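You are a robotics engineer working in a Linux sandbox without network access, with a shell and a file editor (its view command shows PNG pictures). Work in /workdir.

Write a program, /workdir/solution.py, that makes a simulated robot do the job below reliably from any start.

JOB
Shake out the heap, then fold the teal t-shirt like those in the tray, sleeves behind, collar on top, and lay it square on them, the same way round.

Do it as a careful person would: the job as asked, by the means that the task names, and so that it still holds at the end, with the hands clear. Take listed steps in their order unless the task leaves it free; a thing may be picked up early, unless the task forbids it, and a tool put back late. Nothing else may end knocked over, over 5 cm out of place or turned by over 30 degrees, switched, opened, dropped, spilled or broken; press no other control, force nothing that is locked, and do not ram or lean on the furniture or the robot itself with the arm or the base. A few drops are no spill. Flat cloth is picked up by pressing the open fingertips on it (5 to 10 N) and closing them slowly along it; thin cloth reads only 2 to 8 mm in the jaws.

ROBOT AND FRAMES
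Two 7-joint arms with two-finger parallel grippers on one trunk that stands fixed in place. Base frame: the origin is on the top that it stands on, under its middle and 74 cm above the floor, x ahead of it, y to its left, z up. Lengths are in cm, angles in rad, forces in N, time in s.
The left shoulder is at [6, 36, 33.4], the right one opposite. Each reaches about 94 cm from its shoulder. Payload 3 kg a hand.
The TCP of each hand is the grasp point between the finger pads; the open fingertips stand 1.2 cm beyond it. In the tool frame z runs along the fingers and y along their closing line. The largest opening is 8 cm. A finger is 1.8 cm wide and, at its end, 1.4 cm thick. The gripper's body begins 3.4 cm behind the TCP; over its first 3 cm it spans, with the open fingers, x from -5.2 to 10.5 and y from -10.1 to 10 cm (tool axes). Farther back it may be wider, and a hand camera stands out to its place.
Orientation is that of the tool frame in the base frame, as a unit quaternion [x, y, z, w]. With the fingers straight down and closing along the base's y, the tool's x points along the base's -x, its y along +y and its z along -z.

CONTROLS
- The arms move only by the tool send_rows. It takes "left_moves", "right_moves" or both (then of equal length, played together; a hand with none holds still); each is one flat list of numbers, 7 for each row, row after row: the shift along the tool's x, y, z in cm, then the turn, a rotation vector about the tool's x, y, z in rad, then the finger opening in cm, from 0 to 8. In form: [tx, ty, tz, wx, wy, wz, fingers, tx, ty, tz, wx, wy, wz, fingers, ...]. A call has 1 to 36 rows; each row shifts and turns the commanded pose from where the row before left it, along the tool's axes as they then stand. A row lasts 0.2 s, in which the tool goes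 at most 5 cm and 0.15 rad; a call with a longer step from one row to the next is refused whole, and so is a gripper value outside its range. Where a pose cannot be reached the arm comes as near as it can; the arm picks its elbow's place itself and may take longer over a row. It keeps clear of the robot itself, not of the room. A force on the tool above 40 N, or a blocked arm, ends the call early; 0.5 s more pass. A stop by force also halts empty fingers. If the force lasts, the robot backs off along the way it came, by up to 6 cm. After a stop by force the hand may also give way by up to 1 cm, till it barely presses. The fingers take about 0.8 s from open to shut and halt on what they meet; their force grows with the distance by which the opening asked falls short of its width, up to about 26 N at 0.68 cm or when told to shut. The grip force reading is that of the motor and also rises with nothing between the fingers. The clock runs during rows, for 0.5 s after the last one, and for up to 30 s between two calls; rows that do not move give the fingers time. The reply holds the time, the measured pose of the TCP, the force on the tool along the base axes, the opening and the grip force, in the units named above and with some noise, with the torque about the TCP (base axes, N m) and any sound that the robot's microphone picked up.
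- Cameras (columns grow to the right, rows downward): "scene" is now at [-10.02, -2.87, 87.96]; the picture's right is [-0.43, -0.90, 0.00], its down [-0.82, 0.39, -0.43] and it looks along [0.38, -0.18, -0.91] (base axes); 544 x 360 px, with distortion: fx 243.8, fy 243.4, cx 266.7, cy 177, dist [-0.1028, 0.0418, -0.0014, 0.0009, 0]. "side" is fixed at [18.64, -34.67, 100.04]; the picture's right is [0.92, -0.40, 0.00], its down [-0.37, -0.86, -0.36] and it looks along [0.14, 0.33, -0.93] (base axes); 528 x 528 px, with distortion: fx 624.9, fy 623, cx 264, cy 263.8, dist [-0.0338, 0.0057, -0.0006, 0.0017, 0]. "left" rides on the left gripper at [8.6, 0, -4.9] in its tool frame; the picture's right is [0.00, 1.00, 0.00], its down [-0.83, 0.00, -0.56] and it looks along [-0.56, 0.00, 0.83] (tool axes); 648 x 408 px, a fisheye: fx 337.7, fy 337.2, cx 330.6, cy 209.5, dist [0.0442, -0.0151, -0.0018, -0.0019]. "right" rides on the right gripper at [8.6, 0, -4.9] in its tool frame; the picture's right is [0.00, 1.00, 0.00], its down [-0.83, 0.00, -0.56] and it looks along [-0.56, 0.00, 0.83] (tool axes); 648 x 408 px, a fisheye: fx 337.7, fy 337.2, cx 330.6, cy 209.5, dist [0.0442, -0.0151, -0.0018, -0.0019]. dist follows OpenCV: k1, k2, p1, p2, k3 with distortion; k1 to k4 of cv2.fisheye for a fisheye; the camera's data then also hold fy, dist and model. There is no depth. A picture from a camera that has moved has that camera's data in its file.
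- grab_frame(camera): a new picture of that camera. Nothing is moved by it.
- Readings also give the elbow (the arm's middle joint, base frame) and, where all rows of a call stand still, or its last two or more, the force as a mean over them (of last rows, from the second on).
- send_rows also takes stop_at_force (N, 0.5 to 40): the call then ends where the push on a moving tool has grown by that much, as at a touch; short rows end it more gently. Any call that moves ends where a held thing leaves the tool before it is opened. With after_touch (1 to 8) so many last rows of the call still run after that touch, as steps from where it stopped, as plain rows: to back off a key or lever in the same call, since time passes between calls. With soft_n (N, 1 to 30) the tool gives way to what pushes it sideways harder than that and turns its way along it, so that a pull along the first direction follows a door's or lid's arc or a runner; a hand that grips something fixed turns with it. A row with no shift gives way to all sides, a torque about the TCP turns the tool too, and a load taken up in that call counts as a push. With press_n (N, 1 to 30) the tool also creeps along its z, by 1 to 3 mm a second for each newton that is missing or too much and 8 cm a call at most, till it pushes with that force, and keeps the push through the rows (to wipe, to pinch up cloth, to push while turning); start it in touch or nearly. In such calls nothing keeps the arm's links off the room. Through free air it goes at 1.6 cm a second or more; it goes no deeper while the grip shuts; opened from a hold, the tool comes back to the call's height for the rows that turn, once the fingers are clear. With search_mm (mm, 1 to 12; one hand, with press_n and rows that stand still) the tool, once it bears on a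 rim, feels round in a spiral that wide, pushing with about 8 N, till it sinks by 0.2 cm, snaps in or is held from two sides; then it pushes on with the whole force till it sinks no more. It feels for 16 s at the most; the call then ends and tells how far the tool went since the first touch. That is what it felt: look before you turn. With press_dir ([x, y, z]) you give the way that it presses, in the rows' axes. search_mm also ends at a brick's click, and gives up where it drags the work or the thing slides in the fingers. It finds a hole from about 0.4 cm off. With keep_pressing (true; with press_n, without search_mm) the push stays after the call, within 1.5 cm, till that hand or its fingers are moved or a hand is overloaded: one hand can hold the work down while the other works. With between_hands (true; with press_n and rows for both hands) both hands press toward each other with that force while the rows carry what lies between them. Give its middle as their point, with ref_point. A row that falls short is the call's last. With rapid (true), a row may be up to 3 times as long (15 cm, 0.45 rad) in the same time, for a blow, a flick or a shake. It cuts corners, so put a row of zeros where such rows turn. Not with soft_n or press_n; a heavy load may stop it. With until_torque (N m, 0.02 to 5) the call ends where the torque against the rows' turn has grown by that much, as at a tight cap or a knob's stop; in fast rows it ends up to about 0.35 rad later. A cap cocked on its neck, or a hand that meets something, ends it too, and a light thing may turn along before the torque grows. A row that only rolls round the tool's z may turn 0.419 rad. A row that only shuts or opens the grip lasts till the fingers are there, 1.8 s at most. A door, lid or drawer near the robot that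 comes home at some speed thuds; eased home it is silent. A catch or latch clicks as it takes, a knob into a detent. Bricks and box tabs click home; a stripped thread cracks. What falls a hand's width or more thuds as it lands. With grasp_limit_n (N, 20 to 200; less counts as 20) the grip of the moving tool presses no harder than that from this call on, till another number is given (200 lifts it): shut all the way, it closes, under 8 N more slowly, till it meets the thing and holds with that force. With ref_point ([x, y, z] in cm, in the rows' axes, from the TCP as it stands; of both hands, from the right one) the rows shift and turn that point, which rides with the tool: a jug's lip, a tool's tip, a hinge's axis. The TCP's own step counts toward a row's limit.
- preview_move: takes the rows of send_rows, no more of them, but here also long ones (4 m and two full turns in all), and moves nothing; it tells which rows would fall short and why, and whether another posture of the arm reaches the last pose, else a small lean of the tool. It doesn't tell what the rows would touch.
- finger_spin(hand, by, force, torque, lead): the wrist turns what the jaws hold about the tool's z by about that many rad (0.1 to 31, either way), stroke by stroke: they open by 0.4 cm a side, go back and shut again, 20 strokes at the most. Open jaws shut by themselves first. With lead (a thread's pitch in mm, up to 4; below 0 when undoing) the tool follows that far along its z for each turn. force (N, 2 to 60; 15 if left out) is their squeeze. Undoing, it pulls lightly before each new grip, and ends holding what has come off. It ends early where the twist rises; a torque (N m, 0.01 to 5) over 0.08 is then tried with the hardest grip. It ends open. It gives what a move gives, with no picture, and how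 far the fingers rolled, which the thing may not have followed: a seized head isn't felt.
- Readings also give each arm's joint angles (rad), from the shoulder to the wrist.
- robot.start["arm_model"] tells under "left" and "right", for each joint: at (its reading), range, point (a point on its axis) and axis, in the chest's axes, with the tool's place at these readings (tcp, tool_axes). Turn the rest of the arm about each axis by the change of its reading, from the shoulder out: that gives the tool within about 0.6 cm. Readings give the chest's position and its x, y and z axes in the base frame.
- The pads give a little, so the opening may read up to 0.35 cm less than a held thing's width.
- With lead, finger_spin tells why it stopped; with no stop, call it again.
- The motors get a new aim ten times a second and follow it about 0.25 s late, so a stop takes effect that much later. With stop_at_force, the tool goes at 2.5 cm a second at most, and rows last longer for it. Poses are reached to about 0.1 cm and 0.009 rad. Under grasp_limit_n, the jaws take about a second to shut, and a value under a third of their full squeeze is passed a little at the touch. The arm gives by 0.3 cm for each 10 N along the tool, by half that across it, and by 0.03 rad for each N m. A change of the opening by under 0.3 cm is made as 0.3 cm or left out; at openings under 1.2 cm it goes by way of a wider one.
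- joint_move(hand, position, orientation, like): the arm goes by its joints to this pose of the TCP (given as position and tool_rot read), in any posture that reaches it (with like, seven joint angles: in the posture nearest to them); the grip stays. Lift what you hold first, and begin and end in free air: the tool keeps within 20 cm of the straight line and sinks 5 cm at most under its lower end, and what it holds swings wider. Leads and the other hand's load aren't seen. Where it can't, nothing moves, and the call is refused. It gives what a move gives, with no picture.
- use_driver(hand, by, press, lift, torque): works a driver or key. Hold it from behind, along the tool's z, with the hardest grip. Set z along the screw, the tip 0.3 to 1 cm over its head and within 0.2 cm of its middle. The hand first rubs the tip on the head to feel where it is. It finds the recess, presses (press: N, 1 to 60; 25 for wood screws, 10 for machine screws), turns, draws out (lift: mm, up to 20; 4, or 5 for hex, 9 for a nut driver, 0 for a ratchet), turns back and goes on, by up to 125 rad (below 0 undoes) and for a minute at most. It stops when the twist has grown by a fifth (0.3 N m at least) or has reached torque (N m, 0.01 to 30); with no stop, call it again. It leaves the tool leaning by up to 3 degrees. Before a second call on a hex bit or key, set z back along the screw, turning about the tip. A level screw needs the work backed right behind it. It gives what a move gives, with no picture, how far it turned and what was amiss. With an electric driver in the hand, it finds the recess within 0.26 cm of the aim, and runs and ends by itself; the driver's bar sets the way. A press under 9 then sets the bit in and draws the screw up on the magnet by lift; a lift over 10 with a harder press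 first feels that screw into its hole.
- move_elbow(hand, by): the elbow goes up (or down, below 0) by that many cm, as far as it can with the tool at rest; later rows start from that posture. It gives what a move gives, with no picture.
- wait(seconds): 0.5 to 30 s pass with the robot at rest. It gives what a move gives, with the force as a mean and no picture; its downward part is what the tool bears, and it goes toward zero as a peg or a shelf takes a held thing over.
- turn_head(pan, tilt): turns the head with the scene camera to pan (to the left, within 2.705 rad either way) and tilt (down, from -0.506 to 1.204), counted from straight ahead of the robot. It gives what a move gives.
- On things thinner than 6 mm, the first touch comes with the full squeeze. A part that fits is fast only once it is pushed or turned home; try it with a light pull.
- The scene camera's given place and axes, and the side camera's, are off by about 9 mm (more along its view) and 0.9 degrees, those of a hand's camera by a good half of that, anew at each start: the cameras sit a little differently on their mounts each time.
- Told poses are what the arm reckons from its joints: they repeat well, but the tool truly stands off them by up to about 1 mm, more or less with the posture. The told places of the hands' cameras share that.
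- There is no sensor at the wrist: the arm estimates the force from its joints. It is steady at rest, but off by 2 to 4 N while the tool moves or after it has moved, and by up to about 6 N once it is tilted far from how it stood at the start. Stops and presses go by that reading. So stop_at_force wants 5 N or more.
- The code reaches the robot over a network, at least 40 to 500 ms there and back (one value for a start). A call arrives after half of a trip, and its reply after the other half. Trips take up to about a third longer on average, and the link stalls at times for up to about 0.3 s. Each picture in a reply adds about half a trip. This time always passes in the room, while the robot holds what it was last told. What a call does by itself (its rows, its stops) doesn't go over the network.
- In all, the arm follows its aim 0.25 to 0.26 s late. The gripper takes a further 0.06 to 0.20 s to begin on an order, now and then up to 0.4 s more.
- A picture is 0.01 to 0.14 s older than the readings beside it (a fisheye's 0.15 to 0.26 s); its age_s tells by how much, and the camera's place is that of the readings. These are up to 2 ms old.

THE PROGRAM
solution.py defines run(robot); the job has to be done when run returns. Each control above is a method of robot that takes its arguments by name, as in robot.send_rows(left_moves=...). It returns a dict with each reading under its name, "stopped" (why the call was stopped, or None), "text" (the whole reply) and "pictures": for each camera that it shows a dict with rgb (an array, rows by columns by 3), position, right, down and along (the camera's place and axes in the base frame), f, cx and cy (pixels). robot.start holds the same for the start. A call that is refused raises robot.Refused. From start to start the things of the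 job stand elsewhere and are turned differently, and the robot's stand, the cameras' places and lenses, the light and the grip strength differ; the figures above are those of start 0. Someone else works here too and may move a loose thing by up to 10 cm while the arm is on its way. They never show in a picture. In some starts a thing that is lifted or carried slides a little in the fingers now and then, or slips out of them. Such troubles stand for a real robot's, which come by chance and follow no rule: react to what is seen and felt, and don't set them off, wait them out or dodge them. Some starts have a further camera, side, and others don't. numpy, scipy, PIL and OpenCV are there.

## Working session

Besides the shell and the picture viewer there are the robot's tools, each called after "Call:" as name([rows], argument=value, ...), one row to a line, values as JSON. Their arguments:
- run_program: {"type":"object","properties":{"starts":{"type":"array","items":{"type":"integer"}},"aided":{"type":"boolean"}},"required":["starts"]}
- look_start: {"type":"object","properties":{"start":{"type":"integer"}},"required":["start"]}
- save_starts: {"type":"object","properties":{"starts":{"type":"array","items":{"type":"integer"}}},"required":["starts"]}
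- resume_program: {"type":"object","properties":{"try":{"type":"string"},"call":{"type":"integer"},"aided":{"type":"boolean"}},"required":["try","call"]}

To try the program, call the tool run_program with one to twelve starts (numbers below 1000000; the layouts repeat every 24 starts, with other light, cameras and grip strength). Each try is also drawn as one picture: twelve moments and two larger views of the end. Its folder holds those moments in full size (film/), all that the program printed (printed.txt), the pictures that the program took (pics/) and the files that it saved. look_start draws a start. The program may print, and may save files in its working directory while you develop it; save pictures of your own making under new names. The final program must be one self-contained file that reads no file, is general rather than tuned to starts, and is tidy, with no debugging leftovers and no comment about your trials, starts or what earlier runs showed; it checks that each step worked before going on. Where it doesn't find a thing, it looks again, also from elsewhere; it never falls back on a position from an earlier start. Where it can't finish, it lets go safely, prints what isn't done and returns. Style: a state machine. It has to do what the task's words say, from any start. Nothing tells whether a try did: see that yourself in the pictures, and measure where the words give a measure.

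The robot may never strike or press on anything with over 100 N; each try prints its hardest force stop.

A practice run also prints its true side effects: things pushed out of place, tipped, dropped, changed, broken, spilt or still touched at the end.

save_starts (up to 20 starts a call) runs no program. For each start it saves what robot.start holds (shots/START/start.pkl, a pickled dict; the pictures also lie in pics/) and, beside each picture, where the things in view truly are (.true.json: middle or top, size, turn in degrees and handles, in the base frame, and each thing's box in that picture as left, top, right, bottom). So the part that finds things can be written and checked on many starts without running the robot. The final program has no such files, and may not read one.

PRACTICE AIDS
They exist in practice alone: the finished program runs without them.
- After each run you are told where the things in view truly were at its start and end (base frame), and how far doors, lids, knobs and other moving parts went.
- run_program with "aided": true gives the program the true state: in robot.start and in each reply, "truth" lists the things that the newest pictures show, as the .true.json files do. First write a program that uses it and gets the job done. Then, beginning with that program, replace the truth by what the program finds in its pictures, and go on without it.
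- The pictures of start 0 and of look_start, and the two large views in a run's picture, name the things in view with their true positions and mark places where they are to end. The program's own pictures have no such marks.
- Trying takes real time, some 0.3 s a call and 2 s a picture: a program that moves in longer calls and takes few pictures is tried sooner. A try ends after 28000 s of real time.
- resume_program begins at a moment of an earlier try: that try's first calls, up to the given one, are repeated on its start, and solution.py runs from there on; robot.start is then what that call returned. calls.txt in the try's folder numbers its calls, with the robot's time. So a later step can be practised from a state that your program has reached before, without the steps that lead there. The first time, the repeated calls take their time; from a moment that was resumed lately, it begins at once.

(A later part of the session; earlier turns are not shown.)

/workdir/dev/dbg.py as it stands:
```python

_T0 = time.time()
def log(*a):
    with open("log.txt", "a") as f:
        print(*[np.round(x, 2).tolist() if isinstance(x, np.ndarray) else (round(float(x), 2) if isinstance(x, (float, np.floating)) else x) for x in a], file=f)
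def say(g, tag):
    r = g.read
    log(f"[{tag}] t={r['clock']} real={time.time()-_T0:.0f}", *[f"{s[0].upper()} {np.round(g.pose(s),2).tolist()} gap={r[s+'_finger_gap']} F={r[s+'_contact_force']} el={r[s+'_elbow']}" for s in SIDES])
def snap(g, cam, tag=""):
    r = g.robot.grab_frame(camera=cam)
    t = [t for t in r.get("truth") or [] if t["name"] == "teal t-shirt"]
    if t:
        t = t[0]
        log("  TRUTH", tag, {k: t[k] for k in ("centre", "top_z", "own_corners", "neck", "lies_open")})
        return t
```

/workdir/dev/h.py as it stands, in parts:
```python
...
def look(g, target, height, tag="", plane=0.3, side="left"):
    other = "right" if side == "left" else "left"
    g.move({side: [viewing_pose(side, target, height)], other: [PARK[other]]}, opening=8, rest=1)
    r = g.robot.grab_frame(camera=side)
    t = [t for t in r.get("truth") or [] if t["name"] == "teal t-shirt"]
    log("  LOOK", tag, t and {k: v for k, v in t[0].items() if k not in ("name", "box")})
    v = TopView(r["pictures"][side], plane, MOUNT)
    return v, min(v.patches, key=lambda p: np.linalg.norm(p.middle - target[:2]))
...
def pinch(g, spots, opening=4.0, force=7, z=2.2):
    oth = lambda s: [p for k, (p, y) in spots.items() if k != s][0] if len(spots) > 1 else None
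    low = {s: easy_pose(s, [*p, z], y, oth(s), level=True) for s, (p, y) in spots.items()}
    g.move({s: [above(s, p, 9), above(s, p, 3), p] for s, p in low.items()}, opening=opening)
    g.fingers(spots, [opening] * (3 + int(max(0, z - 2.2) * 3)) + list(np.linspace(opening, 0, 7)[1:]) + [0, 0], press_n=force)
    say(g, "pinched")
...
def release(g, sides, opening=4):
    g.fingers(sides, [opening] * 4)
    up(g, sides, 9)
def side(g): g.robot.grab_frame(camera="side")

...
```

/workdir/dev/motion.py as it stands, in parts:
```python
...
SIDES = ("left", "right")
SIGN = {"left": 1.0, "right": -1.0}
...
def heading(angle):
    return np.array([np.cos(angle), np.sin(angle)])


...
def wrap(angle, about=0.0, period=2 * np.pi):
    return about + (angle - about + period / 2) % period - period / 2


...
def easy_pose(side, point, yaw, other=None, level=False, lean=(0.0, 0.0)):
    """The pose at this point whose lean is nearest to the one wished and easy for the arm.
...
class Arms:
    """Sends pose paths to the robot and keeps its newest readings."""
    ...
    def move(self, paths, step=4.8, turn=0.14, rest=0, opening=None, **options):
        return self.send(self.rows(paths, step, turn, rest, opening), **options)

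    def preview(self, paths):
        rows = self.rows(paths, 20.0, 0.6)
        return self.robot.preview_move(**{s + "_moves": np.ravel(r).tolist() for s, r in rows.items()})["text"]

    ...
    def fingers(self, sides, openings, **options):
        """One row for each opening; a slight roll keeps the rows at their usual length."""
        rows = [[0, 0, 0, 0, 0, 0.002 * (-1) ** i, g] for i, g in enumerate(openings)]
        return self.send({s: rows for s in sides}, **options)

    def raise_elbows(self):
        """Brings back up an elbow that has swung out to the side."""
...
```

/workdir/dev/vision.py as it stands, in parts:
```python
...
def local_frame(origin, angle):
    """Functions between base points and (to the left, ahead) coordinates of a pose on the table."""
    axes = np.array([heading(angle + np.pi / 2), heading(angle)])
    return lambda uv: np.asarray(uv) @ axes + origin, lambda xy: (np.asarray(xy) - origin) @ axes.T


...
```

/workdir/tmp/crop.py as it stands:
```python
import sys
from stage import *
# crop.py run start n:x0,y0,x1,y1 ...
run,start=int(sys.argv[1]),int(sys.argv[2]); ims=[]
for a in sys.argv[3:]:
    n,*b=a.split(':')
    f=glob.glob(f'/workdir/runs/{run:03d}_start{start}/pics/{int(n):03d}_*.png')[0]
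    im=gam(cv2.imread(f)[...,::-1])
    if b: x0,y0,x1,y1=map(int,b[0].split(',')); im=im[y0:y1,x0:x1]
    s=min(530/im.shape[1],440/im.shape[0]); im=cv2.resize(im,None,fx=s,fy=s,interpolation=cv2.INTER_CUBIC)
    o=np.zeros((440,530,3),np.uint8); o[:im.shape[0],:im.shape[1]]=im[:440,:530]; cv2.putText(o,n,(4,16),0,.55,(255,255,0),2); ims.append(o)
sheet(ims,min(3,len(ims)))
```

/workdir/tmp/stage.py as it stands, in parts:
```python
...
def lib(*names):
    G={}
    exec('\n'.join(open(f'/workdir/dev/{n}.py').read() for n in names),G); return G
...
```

View /workdir/tmp/o.png

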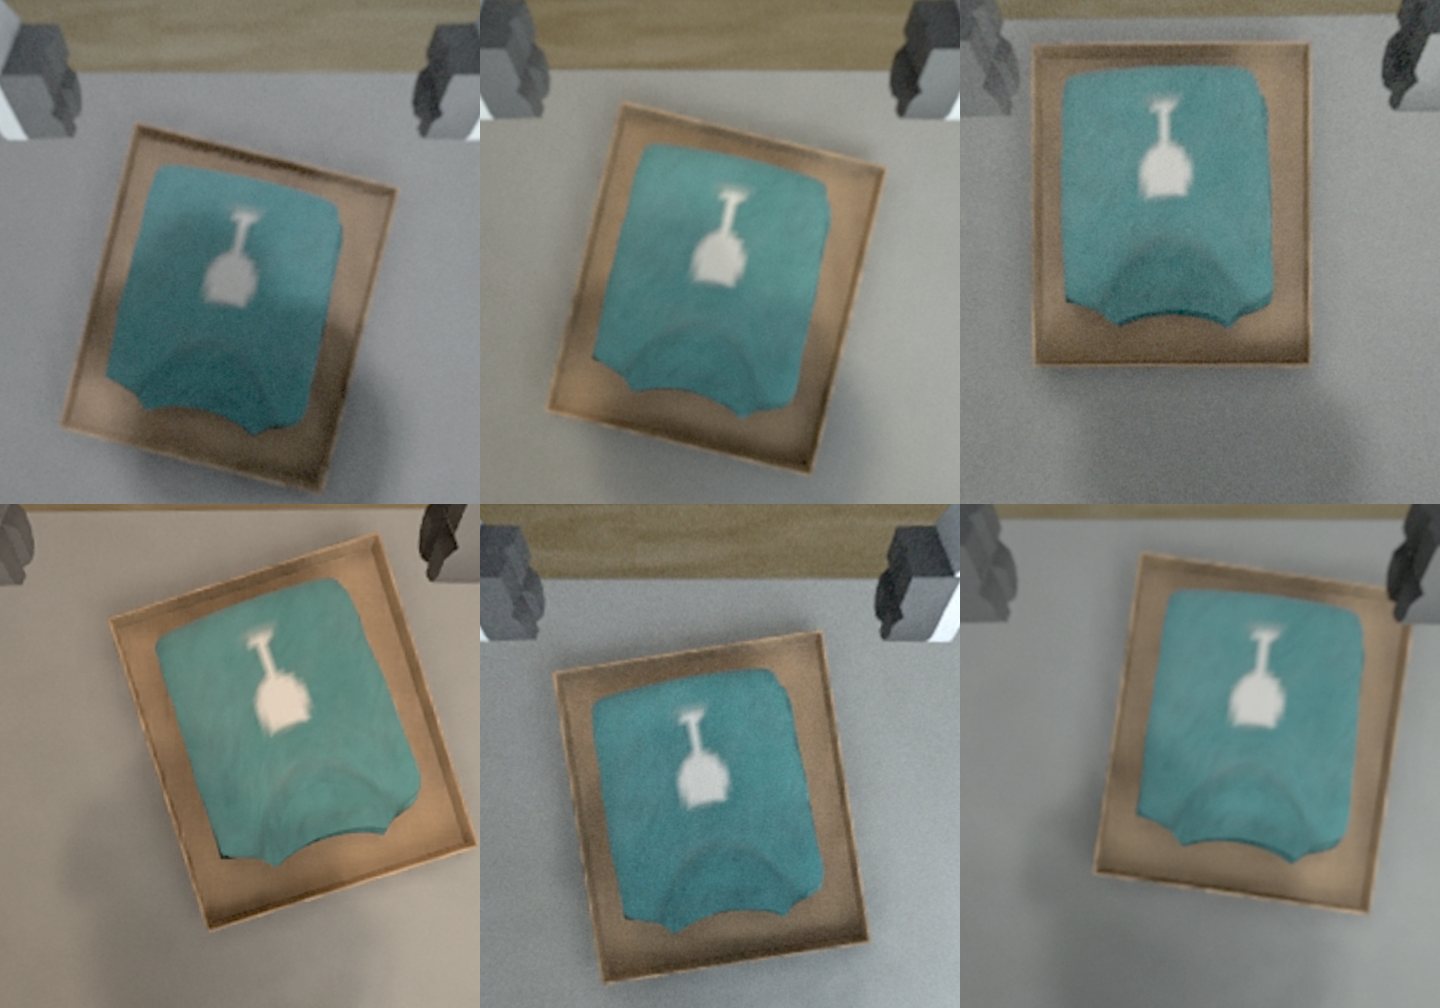

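```bash
cd /workdir && cat >> dev/h.py <<'EOF'

def extent(p, a):
    base, local = local_frame(p.middle, a)
    uv = local(p.outline); v0, v1 = uv[:, 1].min(), uv[:, 1].max()
    mid = uv[(uv[:, 1] > v0 + 2) & (uv[:, 1] < v1 - 5)]
    L, R = mid[mid[:, 0] > 6], mid[mid[:, 0] < -6]
    kl, kr = np.polyfit(L[:, 1], L[:, 0], 1), np.polyfit(R[:, 1], R[:, 0], 1)
    vb = np.median(uv[(np.abs(uv[:, 0]) < 7) & (uv[:, 1] < 0), 1])
    k = (kl + kr) / 2
    log("extent: width", np.polyval(kl - kr, [v0, v1]), "length", v1 - vb)
    return base([np.polyval(k, vb), vb]), wrap(a + k[0]), v1 - vb

def duo(o, a, pts, h=7.3):
    base = local_frame(o, a)[0]
    return {s: [easy_pose(s, [*base([h * SIGN[s], v]), z], a - SIGN[s] * np.pi / 2, base([-h * SIGN[s], v]), lean=heading(a) * l) for v, z, l in pts] for s in SIDES}
def join(*ps): return {s: sum((p[s] for p in ps), []) for s in SIDES}
def duo_spots(o, a, v, h=7.3):
    base = local_frame(o, a)[0]
    return {s: (base([h * SIGN[s], v]), a - SIGN[s] * np.pi / 2) for s in SIDES}
def shots(g):
    g.robot.grab_frame(camera="scene"); side(g)
def inspect(g, po, pa):
    pb = local_frame(po, pa)[0]
    g.move({"right": [np.array([45, 0, 25, 1.2, 0, 0])]})
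    v, p = look(g, po, 38, "done", plane=6); side(g)
    g.move({"left": [np.array([*pb([-18, 0]), 16, pa + 0.9, *(heading(pa + 1.57) * 0.3)])]}, rest=1); g.robot.grab_frame(camera="left")
EOF
cat > dev/f3.py <<'EOF'

def run(robot):
    g = Arms(robot)
    g.raise_elbows()
    v, p = look(g, np.array([44, -5.]), 55, "strip")
    o, a, length = extent(p, -0.02)
    g.move(duo(o, a, [(13, 15, 0)], 9))
    pinch(g, duo_spots(o, a, 1.0), opening=3.0)
    g.move(duo(o, a, [(0, 3, 0), (-3.5, 3, 0)]), step=2)
    o = o - 3 * heading(a)
    g.move(duo(o, a, [(6, 8, 0), (14, 13, 0), (22.5, 13.5, -0.1), (31.5, 9, -0.25), (38.3, 4.2, -0.3)]), step=3, rest=1)
    say(g, "landed")
    release(g, SIDES, 3)
    v, p = look(g, o + 32 * heading(a), 40, "packet"); side(g)
    o, a, length = extent(p, a)
    g.move(duo(o, a, [(length - 3, 18, 0)], 10))
    g.raise_elbows()
    pinch(g, duo_spots(o, a, length - 3.0), opening=4.5, z=3.2)
    side(g)
    g.move(duo(o, a, [(length - 6, 10, 0), (length - 12, 19, 0), (2, 25, 0), (2, 30, 0)]), step=3, rest=1)
    say(g, "lifted"); shots(g); robot.grab_frame(camera="left")
    po, pa = np.array([42.4, 38.6]), np.radians(-13)
    g.move(duo(po, pa, [(12, 30, 0.1), (12, 26, 0.1)]), step=3.5, rest=2)
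    say(g, "over"); shots(g)
    g.move(duo(po, pa, [(7, 23, 0.2), (1, 18.5, 0.3)]), step=2.5)
    shots(g)
    g.move(duo(po, pa, [(-5, 12.5, 0.4), (-8.5, 8, 0.4)]), step=2.5, rest=1)
    say(g, "laid"); shots(g)
    g.fingers(SIDES, [3] * 4)
    g.move(duo(po, pa, [(-11, 9, 0.3), (-10, 16, 0)]))
    inspect(g, po, pa)
EOF
cat dev/motion.py dev/vision.py dev/dbg.py dev/h.py dev/f3.py > solution.py; cd tmp; python3 - <<'EOF'
from stage import *
G=lib('motion','vision','dbg','h')
for po,pa in (([42.4,38.6],-13),([50.2,41.4],1),([41.3,39],10)):
    P=G['duo'](np.array(po),np.radians(pa),[(12,30,.1),(12,26,.1),(7,23,.2),(1,18.5,.3),(-5,12.5,.4),(-8.5,8,.4),(-11,9,.3),(-10,16,0)])
    for l,r in zip(P['left'],P['right']): print(np.round(l,2),round(G['pose_strain']('left',l,r),1),np.round(r,2),round(G['pose_strain']('right',r,l),1))
    print()
EOF
```

```text
[ 5.573e+01  4.301e+01  3.000e+01 -1.800e+00  5.000e-02 -5.000e-02] 0.0 [52.45 28.79 30.    1.34  0.2   0.1 ] 0.0
[ 5.573e+01  4.301e+01  2.600e+01 -1.800e+00  5.000e-02 -5.000e-02] 0.0 [5.245e+01 2.879e+01 2.600e+01 1.340e+00 2.000e-01 5.000e-02] 0.0
[50.86 44.14 23.   -1.8   0.2  -0.1 ] 0.0 [47.58 29.91 23.    1.34  0.2   0.  ] 0.0
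[45.02 45.49 18.5  -1.8   0.3  -0.1 ] 0.0 [41.73 31.26 18.5   1.34  0.35 -0.05] 0.0
[39.17 46.84 12.5  -1.8   0.25 -0.15] 0.0 [35.89 32.61 12.5   1.34  0.4  -0.05] 0.0
[35.76 47.62  8.   -1.8   0.2  -0.25] 0.0 [32.48 33.4   8.    1.34  0.4  -0.05] 0.0
[33.32 48.19  9.   -1.8   0.1  -0.3 ] 0.0 [30.04 33.96  9.    1.34  0.35 -0.05] 0.0
[34.3  47.96 16.   -1.8   0.   -0.05] 0.0 [31.01 33.74 16.    1.34  0.    0.05] 0.0

[ 6.207e+01  4.891e+01  3.000e+01 -1.550e+00  1.000e-01 -5.000e-02] 0.0 [62.33 34.31 30.    1.59  0.65  0.55] 0.0
[ 6.207e+01  4.891e+01  2.600e+01 -1.550e+00  1.000e-01 -5.000e-02] 0.0 [62.33 34.31 26.    1.59  0.55  0.6 ] 0.0
[ 5.707e+01  4.882e+01  2.300e+01 -1.550e+00  2.000e-01 -5.000e-02] 0.0 [57.33 34.22 23.    1.59  0.35  0.4 ] 0.0
[ 5.107e+01  4.872e+01  1.850e+01 -1.550e+00  3.000e-01 -5.000e-02] 0.0 [51.33 34.12 18.5   1.59  0.35  0.15] 0.0
[45.07 48.61 12.5  -1.55  0.4  -0.05] 0.0 [45.33 34.01 12.5   1.59  0.4   0.05] 0.0
[41.57 48.55  8.   -1.55  0.4  -0.05] 0.0 [41.83 33.95  8.    1.59  0.4   0.05] 0.0
[39.07 48.51  9.   -1.55  0.3  -0.05] 0.0 [39.33 33.91  9.    1.59  0.3   0.05] 0.0
[40.07 48.52 16.   -1.55  0.   -0.05] 0.0 [40.33 33.93 16.    1.59  0.    0.05] 0.0

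[ 5.185e+01  4.827e+01  3.000e+01 -1.400e+00  1.000e-01 -5.000e-02] 0.0 [54.39 33.89 30.    1.75  0.3   0.35] 0.0
[ 5.185e+01  4.827e+01  2.600e+01 -1.400e+00  1.000e-01 -5.000e-02] 0.0 [54.39 33.89 26.    1.75  0.25  0.35] 0.0
[46.93 47.4  23.   -1.4   0.2   0.  ] 0.0 [49.46 33.03 23.    1.75  0.25  0.1 ] 0.0
[41.02 46.36 18.5  -1.4   0.25  0.  ] 0.0 [43.55 31.98 18.5   1.75  0.3   0.1 ] 0.0
[35.11 45.32 12.5  -1.4   0.   -0.1 ] 0.0 [37.64 30.94 12.5   1.75  0.4   0.1 ] 0.0
[31.66 44.71  8.   -1.4  -0.15 -0.15] 0.0 [34.2  30.33  8.    1.75  0.4   0.1 ] 0.0
[29.2  44.28  9.   -1.4  -0.25 -0.2 ] 0.0 [31.73 29.9   9.    1.75  0.3   0.1 ] 0.0
[30.18 44.45 16.   -1.4  -0.2  -0.15] 0.0 [32.72 30.07 16.    1.75  0.    0.05] 0.0
```

Call:
resume_program(try="011_start3", call=58, aided=true)

```text
start 3: the program ran to its end; ended at 201 s after 40 calls; force stops 0; side effects: none; picture: runs/014_start3/film.png
truly, at the start (base frame, cm): teal t-shirt middle [23.1, -18.0, 3.2], its own corners (two of the hem, then the upper outer ends) [[31.0, -18.6, 0.1], [23.7, -18.4, 0.1], [19.6, -7.5, 0.1], [27.4, -26.4, 0.1]], the middle of its top edge [15.1, -14.6, 0.5], 20% lying open
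truly, at the end (base frame, cm): teal t-shirt middle [48.0, 39.7, 5.5], its own corners (two of the hem, then the upper outer ends) [[33.3, 35.1, 6.4], [36.3, 45.0, 5.7], [44.3, 35.7, 5.2], [57.0, 37.7, 0.2]], the middle of its top edge [45.4, 46.4, 9.1], 35% lying open; folded teal t-shirt middle [42.4, 38.6, 3.5], turned 77.0 degrees; folded teal t-shirt middle [41.5, 38.7, 1.4], turned 75.0 degrees; t-shirt tray middle [41.8, 38.3, 1.2], turned 76.0 degrees
```

```bash
cd /workdir; cut -c1-330 runs/014_start3/log.txt; cd tmp; python3 sheet.py 14 c=4
```

```text
elbow right -18.5 [1.29, -36.5, 65.69]
  LOOK strip {'centre': [44.1, -6.6, 0.7], 'corners': [[62.8, -15.3, 0.7], [62.4, 2.9, 1.3], [21.3, 2.8, 0.5], [20.7, -15.2, 1.4]], 'top_z': 3.9, 'own_corners': [[21.4, -11.4, 1.7], [22.6, -2.0, 2.0], [55.5, -8.4, 1.9], [51.8, -12.4, 0.9]], 'lies_open': 0.57, 'neck': [63.7, -6.7, 0.1]}
extent: width [19.97, 19.21] length 43.46
[pinched] t=137.5 real=41 L [22.58, 0.84, 1.62, -1.57, 0.01, -0.05] gap=0.26 F=[1.1, 0.8, 7.3] el=[17.4, 20.18, 59.61] R [22.63, -13.57, 1.65, 1.57, 0.01, 0.05] gap=0.26 F=[-1.4, -1.4, 7.7] el=[17.59, -23.2, 61.12]
[landed] t=144.9 real=99 L [56.72, 1.32, 3.91, -1.57, -0.31, -0.04] gap=0.23 F=[-0.6, -0.4, -1.7] el=[37.2, 37.41, 42.89] R [56.86, -13.43, 3.99, 1.57, -0.3, 0.05] gap=0.26 F=[-0.9, 0.0, 0.9] el=[23.5, -14.0, 50.12]
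  LOOK packet {'centre': [48.0, -6.9, 1.3], 'corners': [[57.8, -16.2, 0.6], [57.2, 3.6, 2.2], [38.3, 3.0, 1.3], [39.2, -16.6, 1.8]], 'top_z': 3.9, 'own_corners': [[59.0, -11.4, 0.6], [57.9, -1.8, 0.9], [50.6, -9.3, 1.8], [47.0, -13.0, 0.9]], 'lies_open': 0.28, 'neck': [59.0, -7.5, 0.2]}
extent: width [20.27, 19.16] length 22.14
elbow left 16.65 [25.21, 30.71, 59.3]
elbow right 12.46 [18.31, -26.49, 62.11]
[pinched] t=165.7 real=165 L [57.43, 0.59, 2.18, -1.57, 0.0, -0.05] gap=0.7 F=[0.8, -2.3, 6.7] el=[33.51, 29.81, 49.79] R [57.41, -13.82, 2.05, 1.57, -0.0, 0.05] gap=0.73 F=[-1.1, -0.8, 6.5] el=[23.38, -16.1, 52.61]
[lifted] t=169.8 real=203 L [40.2, 0.79, 29.67, -1.57, -0.0, -0.05] gap=0.52 F=[0.5, -0.1, -2.5] el=[4.22, 28.8, 65.21] R [40.05, -13.81, 29.6, 1.57, -0.0, 0.04] gap=0.39 F=[-1.2, 0.1, -1.0] el=[10.11, -49.5, 62.92]
[over] t=177.7 real=252 L [55.89, 42.95, 26.1, -1.8, 0.05, -0.05] gap=0.52 F=[1.2, -0.5, -1.4] el=[10.9, 48.11, 63.31] R [52.57, 28.76, 26.16, 1.35, 0.2, 0.05] gap=0.39 F=[0.2, -0.7, -1.7] el=[16.99, -8.5, 47.11]
SHORT None ['right hand out of reach, approached as far as the arm can: row 4 (row 4: the arm would meet the other arm; short by 0.4 cm and 0.0 rad)']
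[laid] t=183.7 real=301 L [39.24, 46.95, 12.47, -1.8, 0.26, -0.15] gap=0.49 F=[2.2, -0.3, -0.4] el=[3.38, 50.8, 62.41] R [36.18, 32.46, 12.79, 1.35, 0.39, -0.05] gap=0.39 F=[0.3, -0.1, -1.3] el=[5.01, -5.5, 44.9]
SHORT None ['left hand out of reach, approached as far as the arm can: row 1 (row 1: the arm would meet the other arm; short by 2.5 cm and 0.07 rad)', 'right hand out of reach, approached as far as the arm can: row 1 (row 1: the arm would meet the other arm; short by 2.3 cm and 0.017 rad)']
  LOOK done {'centre': [48.0, 39.7, 5.5], 'corners': [[59.7, 44.3, 2.0], [36.5, 50.3, 5.0], [32.0, 30.9, 4.8], [60.4, 30.3, 2.5]], 'top_z': 9.5, 'own_corners': [[33.3, 35.1, 6.4], [36.3, 45.0, 5.7], [44.3, 35.7, 5.2], [57.0, 37.7, 0.2]], 'lies_open': 0.35, 'neck': [45.4, 46.4, 9.1]}
17 pictures
```

View /workdir/tmp/o.png

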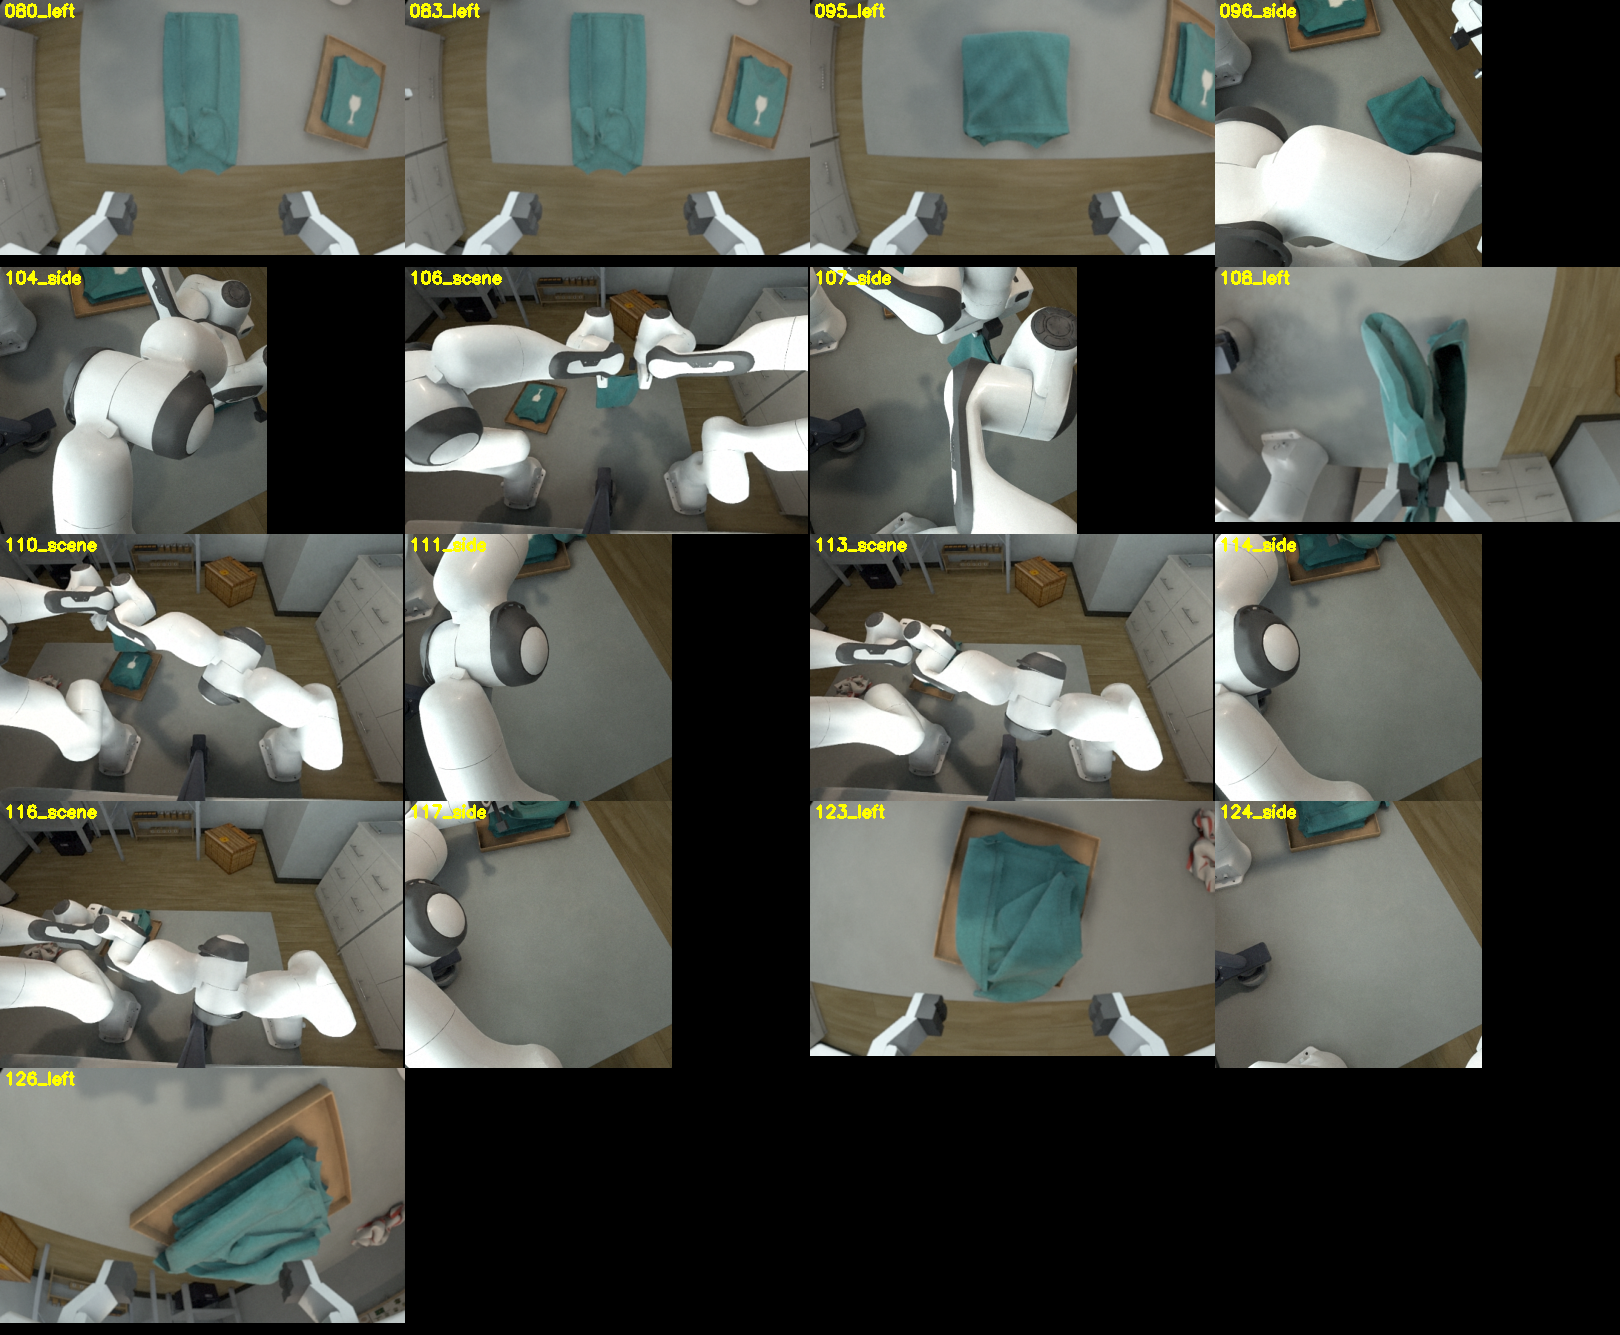

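```bash
cd /workdir/tmp && python3 crop.py 14 3 95:200,20,460,260 108:180,40,480,408 106:230,90,360,210 110:100,100,230,230 123:150,0,500,350 126:100,0,600,408; tail -42 ../runs/014_start3/calls.txt | tr '\n' ';'
```

```text
57 123.4 s send_rows;58 123.7 s grab_frame;59 126.1 s move_elbow;60 127.3 s send_rows;61 127.7 s grab_frame;62 131.9 s send_rows;63 134.0 s send_rows;64 137.5 s send_rows;65 139.2 s send_rows;66 144.9 s send_rows;67 146.5 s send_rows;68 147.7 s send_rows;69 151.4 s send_rows;70 151.7 s grab_frame;71 152.3 s grab_frame;72 156.3 s send_rows;73 158.2 s move_elbow;74 159.9 s move_elbow;75 162.1 s send_rows;76 165.7 s send_rows;77 166.0 s grab_frame;78 169.8 s send_rows;79 170.2 s grab_frame;80 170.7 s grab_frame;81 171.2 s grab_frame;82 177.7 s send_rows;83 178.0 s grab_frame;84 178.5 s grab_frame;85 181.1 s send_rows;86 181.4 s grab_frame;87 181.9 s grab_frame;88 183.7 s send_rows;89 184.1 s grab_frame;90 184.5 s grab_frame;91 186.3 s send_rows;92 187.4 s send_rows;93 190.6 s send_rows;94 196.0 s send_rows;95 196.3 s grab_frame;96 196.9 s grab_frame;97 199.9 s send_rows;98 200.2 s grab_frame;
```

View /workdir/tmp/o.png

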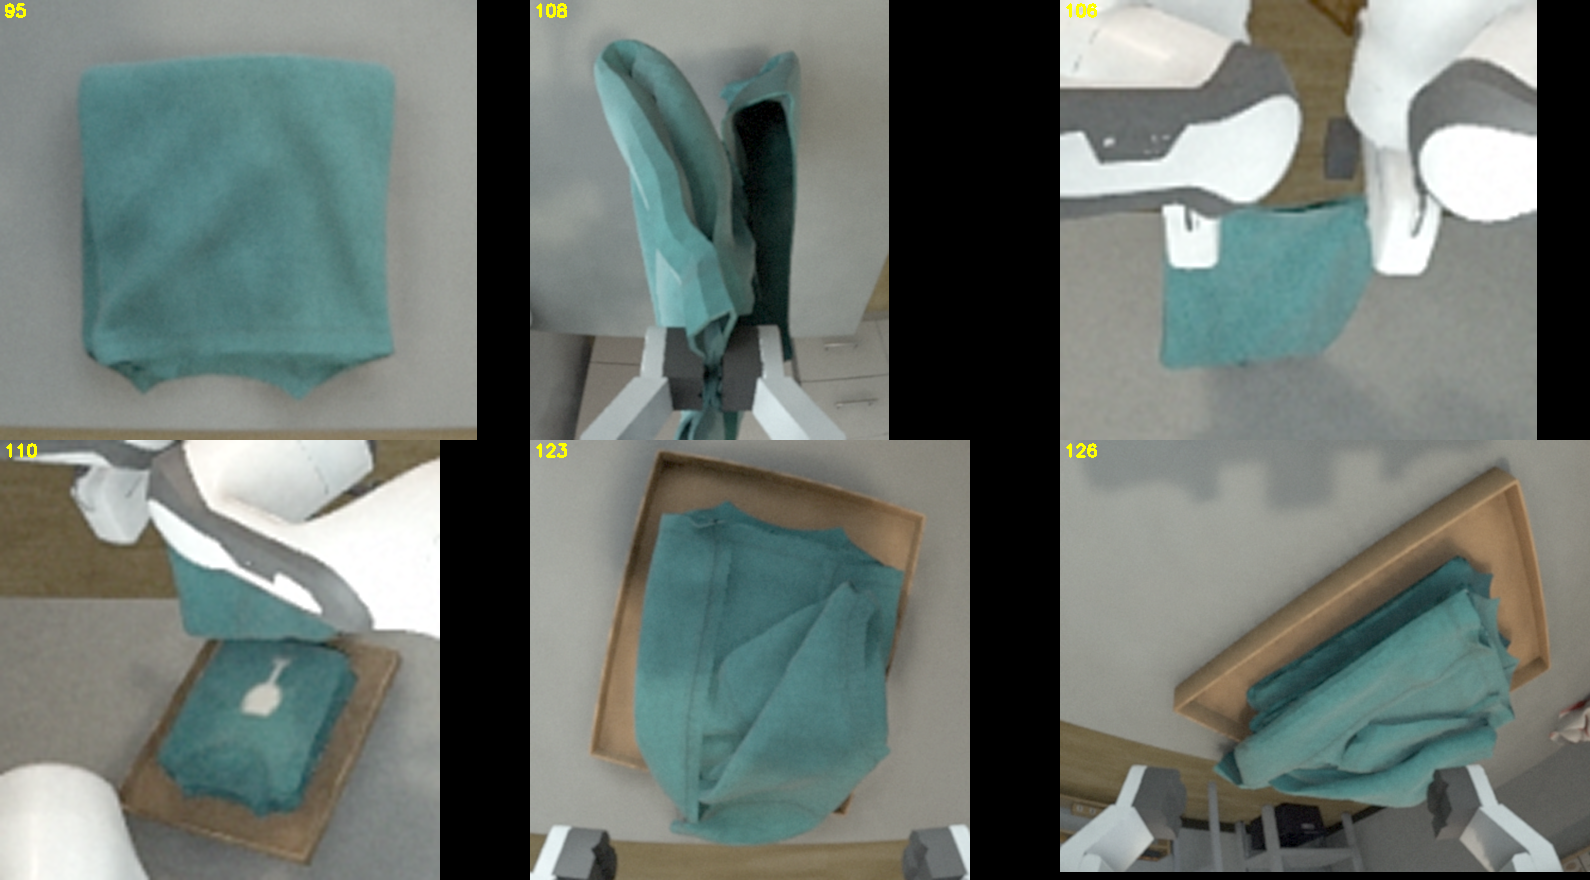

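```bash
cd /workdir && python3 - <<'EOF'
s=open('dev/h.py').read()
s=s.replace('''def duo(o, a, pts, h=7.3):''','''def duo(o, a, pts, h=7.3, spread=0.0):''').replace("lean=heading(a) * l) for v, z, l in pts]","lean=heading(a) * l - SIGN[s] * spread * heading(a + np.pi / 2)) for v, z, l in pts]")
open('dev/h.py','w').write(s)
EOF
cat > dev/f4.py <<'EOF'

def run(robot):
    g = Arms(robot)
    g.raise_elbows()
    v, p = look(g, np.array([44, -5.]), 55, "strip")
    o, a, length = extent(p, -0.02)
    g.move(duo(o, a, [(13, 15, 0)], 9))
    pinch(g, duo_spots(o, a, 1.0), opening=3.0)
    g.move(duo(o, a, [(0, 2.2, 0), (-3.5, 2.2, 0)]), step=2)
    g.fingers(SIDES, [3] * 4); g.move(duo(o, a, [(0, 8, 0), (12, 15, 0)]))
    v, p = look(g, np.array([42, -5.]), 55, "strip")
    o, a, length = extent(p, -0.02)
    g.move(duo(o, a, [(length - 3, 18, 0)], 10))
    g.raise_elbows()
    pinch(g, duo_spots(o, a, length - 3.0), opening=4.0, z=2.8)
    g.move(duo(o, a, [(length - 5, 10, 0), (length - 10, 30, 0), (length - 15, 50, 0)], spread=0.1), step=3.5, rest=1)
    say(g, "lifted"); robot.grab_frame(camera="scene"); robot.grab_frame(camera="left"); robot.grab_frame(camera="right")
    po, pa = np.array([42.4, 38.6]), np.radians(-13)
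    pts = [(-13, 49, -0.3), (-13, 43.7, -0.3), (-7, 43.5, -0.3), (2, 35, -0.2), (11, 25.5, 0), (6, 23, 0.2), (0, 18.5, 0.3), (-5.5, 12.5, 0.3), (-8.5, 8, 0.3)]
    for spread in (0.2, 0.3, 0.4, 0.5):
        t = g.preview(duo(po, pa, pts, spread=spread)); log(spread, t[:300])
        if "every row" in t: break
    g.move(duo(po, pa, pts[:2], spread=spread), step=3.5, rest=3)
    say(g, "over"); robot.grab_frame(camera="scene"); robot.grab_frame(camera="left")
    g.move(duo(po, pa, pts[2:5], spread=spread), step=2.5)
    say(g, "half"); robot.grab_frame(camera="scene"); robot.grab_frame(camera="left")
    g.move(duo(po, pa, pts[5:], spread=spread), step=2.5, rest=1)
    say(g, "laid"); robot.grab_frame(camera="left")
    g.fingers(SIDES, [3] * 4)
    g.move(duo(po, pa, [(-11, 9, 0.2), (-10, 16, 0)], 8.5, spread))
    inspect(g, po, pa)
EOF
cat dev/motion.py dev/vision.py dev/dbg.py dev/h.py dev/f4.py > solution.py
```

```text
(no output)
```

Call:
resume_program(try="011_start3", call=58, aided=true)

```text
start 3: the program ran to its end; ended at 195 s after 36 calls; force stops 0; side effects: none; picture: runs/015_start3/film.png
truly, at the start (base frame, cm): teal t-shirt middle [23.1, -18.0, 3.2], its own corners (two of the hem, then the upper outer ends) [[31.0, -18.6, 0.1], [23.7, -18.4, 0.1], [19.6, -7.5, 0.1], [27.4, -26.4, 0.1]], the middle of its top edge [15.1, -14.6, 0.5], 20% lying open
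truly, at the end (base frame, cm): teal t-shirt middle [40.2, 39.2, 5.6], its own corners (two of the hem, then the upper outer ends) [[27.3, 39.5, 3.0], [29.1, 44.8, 2.2], [38.8, 37.2, 5.4], [41.4, 32.6, 5.4]], the middle of its top edge [32.2, 40.6, 5.3], 28% lying open; folded teal t-shirt middle [42.4, 38.6, 3.5], turned 77.0 degrees; folded teal t-shirt middle [41.5, 38.7, 1.4], turned 75.0 degrees; t-shirt tray middle [41.8, 38.3, 1.2], turned 76.0 degrees
```

```bash
cd /workdir; cut -c1-330 runs/015_start3/log.txt; cd tmp; python3 sheet.py 15 c=4
```

```text
elbow right -18.5 [1.29, -36.4, 65.69]
  LOOK strip {'centre': [44.1, -6.6, 0.7], 'corners': [[62.8, -15.3, 0.7], [62.4, 2.9, 1.3], [21.3, 2.8, 0.5], [20.7, -15.2, 1.4]], 'top_z': 3.9, 'own_corners': [[21.4, -11.4, 1.7], [22.6, -2.0, 2.0], [55.5, -8.4, 1.9], [51.8, -12.4, 0.9]], 'lies_open': 0.57, 'neck': [63.7, -6.7, 0.1]}
extent: width [19.99, 19.22] length 43.47
[pinched] t=137.1 real=30 L [22.58, 0.93, 1.65, -1.57, 0.01, -0.05] gap=0.26 F=[1.2, -1.1, 5.2] el=[17.38, 20.29, 59.69] R [22.56, -13.56, 1.7, 1.57, 0.0, 0.05] gap=0.62 F=[-1.4, 0.4, 7.1] el=[17.9, -23.41, 61.11]
  LOOK strip {'centre': [38.6, -6.5, 0.7], 'corners': [[57.2, -15.1, 0.8], [56.7, 3.2, 1.3], [16.8, 3.3, 0.8], [16.6, -15.8, 1.4]], 'top_z': 3.9, 'own_corners': [[16.6, -11.6, 2.5], [18.4, -2.4, 2.2], [49.9, -8.3, 1.9], [46.2, -12.3, 0.9]], 'lies_open': 0.56, 'neck': [58.1, -6.4, 0.2]}
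extent: width [20.13, 19.35] length 41.94
elbow right 9.1 [17.2, -24.6, 61.91]
[pinched] t=159.1 real=95 L [56.57, 1.28, 1.68, -1.56, 0.01, -0.05] gap=0.7 F=[-0.5, -1.3, 7.2] el=[33.1, 29.49, 50.41] R [56.56, -12.98, 1.72, 1.58, -0.0, 0.06] gap=0.73 F=[-1.6, 1.2, 6.9] el=[22.79, -15.41, 52.41]
[lifted] t=163.1 real=118 L [44.52, 1.33, 49.66, -1.56, -0.01, -0.1] gap=0.34 F=[1.1, 0.0, -0.5] el=[4.31, 29.0, 65.3] R [44.46, -13.22, 49.71, 1.58, -0.0, 0.09] gap=0.26 F=[-1.0, -0.8, -0.6] el=[9.2, -47.1, 63.99]
0.2 every row is in reach
[over] t=169.8 real=159 L [31.12, 48.6, 43.76, -1.79, -0.35, -0.15] gap=0.34 F=[0.3, 0.2, -1.7] el=[-5.23, 32.51, 63.9] R [28.15, 34.42, 43.81, 1.34, -0.25, 0.25] gap=0.26 F=[-0.7, 1.0, 0.1] el=[10.29, -12.1, 55.21]
[half] t=174.4 real=182 L [54.77, 43.3, 25.44, -1.8, -0.05, -0.19] gap=0.34 F=[-0.3, -1.5, -0.4] el=[13.6, 37.5, 65.09] R [51.58, 29.1, 25.51, 1.35, 0.05, 0.2] gap=0.26 F=[-1.5, -0.7, 0.1] el=[16.5, -8.49, 47.49]
[laid] t=179.7 real=216 L [35.85, 47.69, 8.0, -1.79, 0.25, -0.3] gap=0.34 F=[2.0, -0.7, 0.3] el=[14.41, 38.59, 64.9] R [32.5, 33.4, 7.99, 1.35, 0.35, 0.15] gap=0.26 F=[1.0, 0.0, 0.9] el=[4.19, -5.69, 45.39]
SHORT stopped in row 3 (left hand): the arm was blocked (arm near the other arm); the commanded pose is now the measured one ['left hand out of reach, approached as far as the arm can: row 3 (row 3: the arm would meet the other arm; short by 3.2 cm and 0.07 rad)']
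  LOOK done {'centre': [40.2, 39.2, 5.6], 'corners': [[51.1, 44.6, 6.1], [31.8, 50.4, 1.3], [25.3, 35.7, 3.5], [46.5, 27.9, 5.3]], 'top_z': 8.4, 'own_corners': [[27.3, 39.5, 3.0], [29.1, 44.8, 2.2], [38.8, 37.2, 5.4], [41.4, 32.6, 5.4]], 'lies_open': 0.28, 'neck': [32.2, 40.6, 5.3]}
14 pictures
```

View /workdir/tmp/o.png

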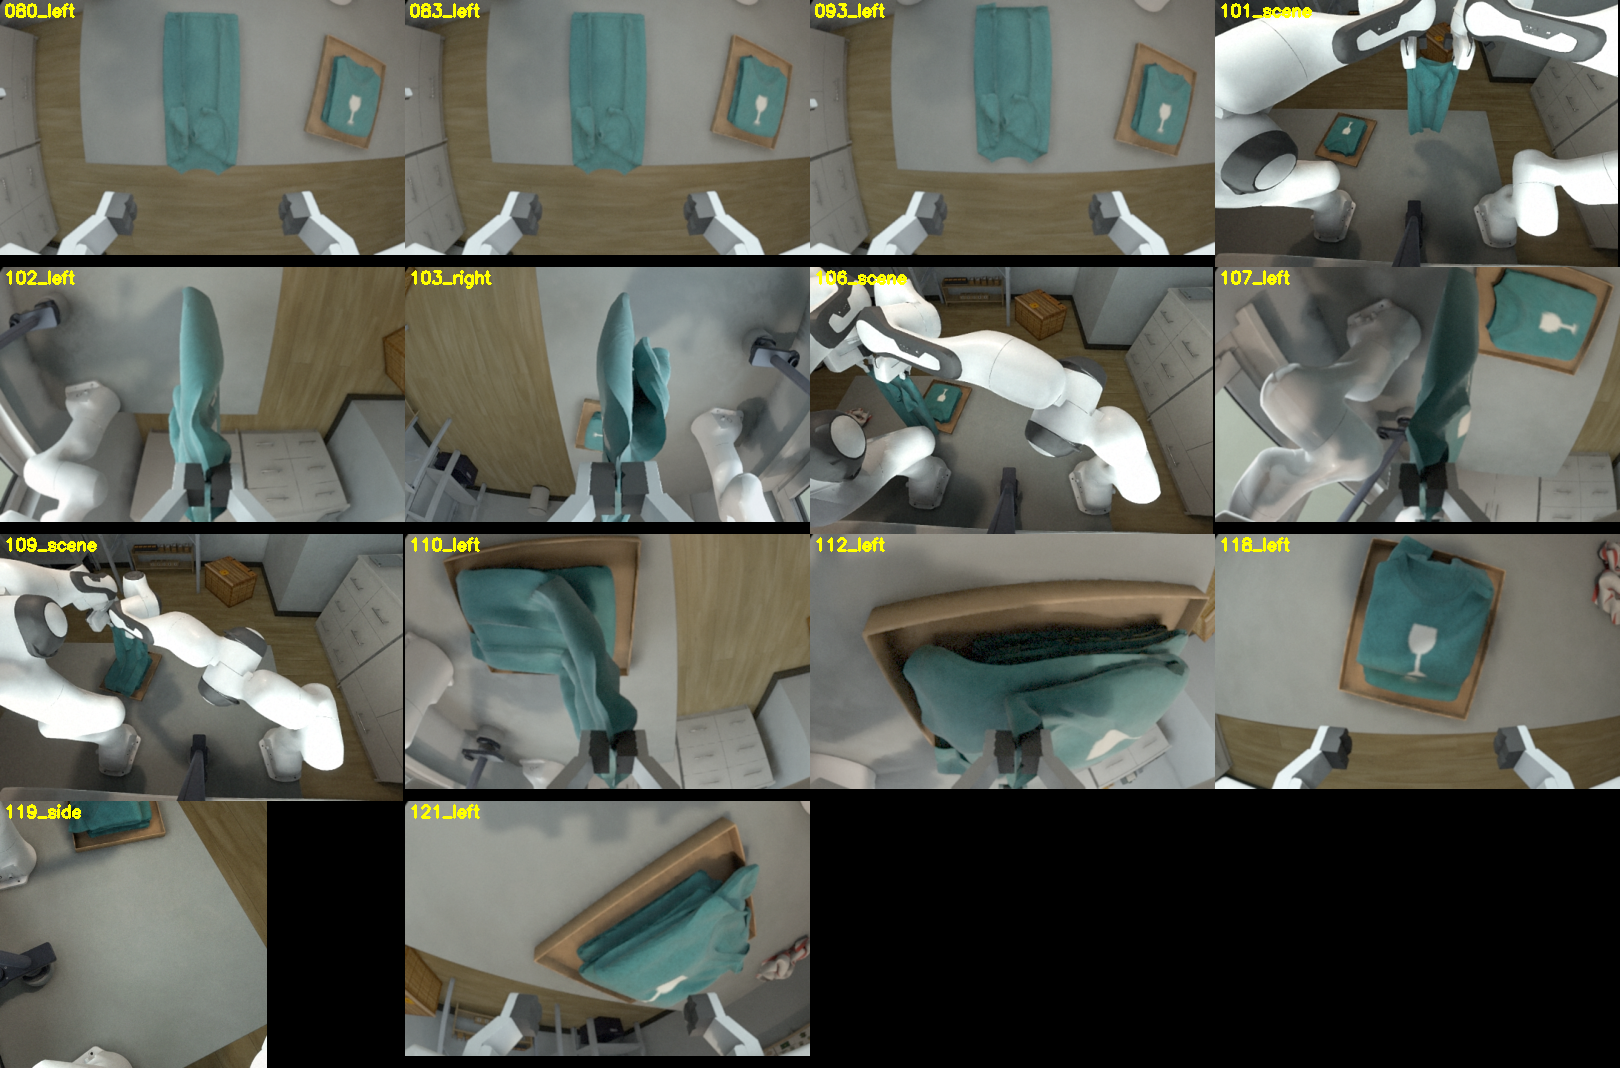

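```bash
cd /workdir/tmp && python3 crop.py 15 3 101:230,50,370,210 110:40,0,420,408 112 118:180,0,480,300 121:180,20,600,350 103:230,20,480,408; tail -42 ../runs/015_start3/calls.txt | tr '\n' ';'
```

```text
53 115.8 s send_rows;54 117.5 s send_rows;55 118.7 s send_rows;56 120.8 s send_rows;57 123.4 s send_rows;58 123.7 s grab_frame;59 126.1 s move_elbow;60 127.3 s send_rows;61 127.7 s grab_frame;62 131.9 s send_rows;63 134.1 s send_rows;64 137.1 s send_rows;65 138.8 s send_rows;66 141.2 s send_rows;67 143.6 s send_rows;68 147.7 s send_rows;69 148.0 s grab_frame;70 152.3 s send_rows;71 153.7 s move_elbow;72 155.8 s send_rows;73 159.1 s send_rows;74 163.1 s send_rows;75 163.4 s grab_frame;76 163.9 s grab_frame;77 164.4 s grab_frame;78 164.9 s preview_move;79 169.8 s send_rows;80 170.1 s grab_frame;81 170.6 s grab_frame;82 174.4 s send_rows;83 174.7 s grab_frame;84 175.2 s grab_frame;85 179.7 s send_rows;86 180.1 s grab_frame;87 181.8 s send_rows;88 183.1 s send_rows;89 185.7 s send_rows;90 190.4 s send_rows;91 190.7 s grab_frame;92 191.2 s grab_frame;93 194.2 s send_rows;94 194.6 s grab_frame;
```

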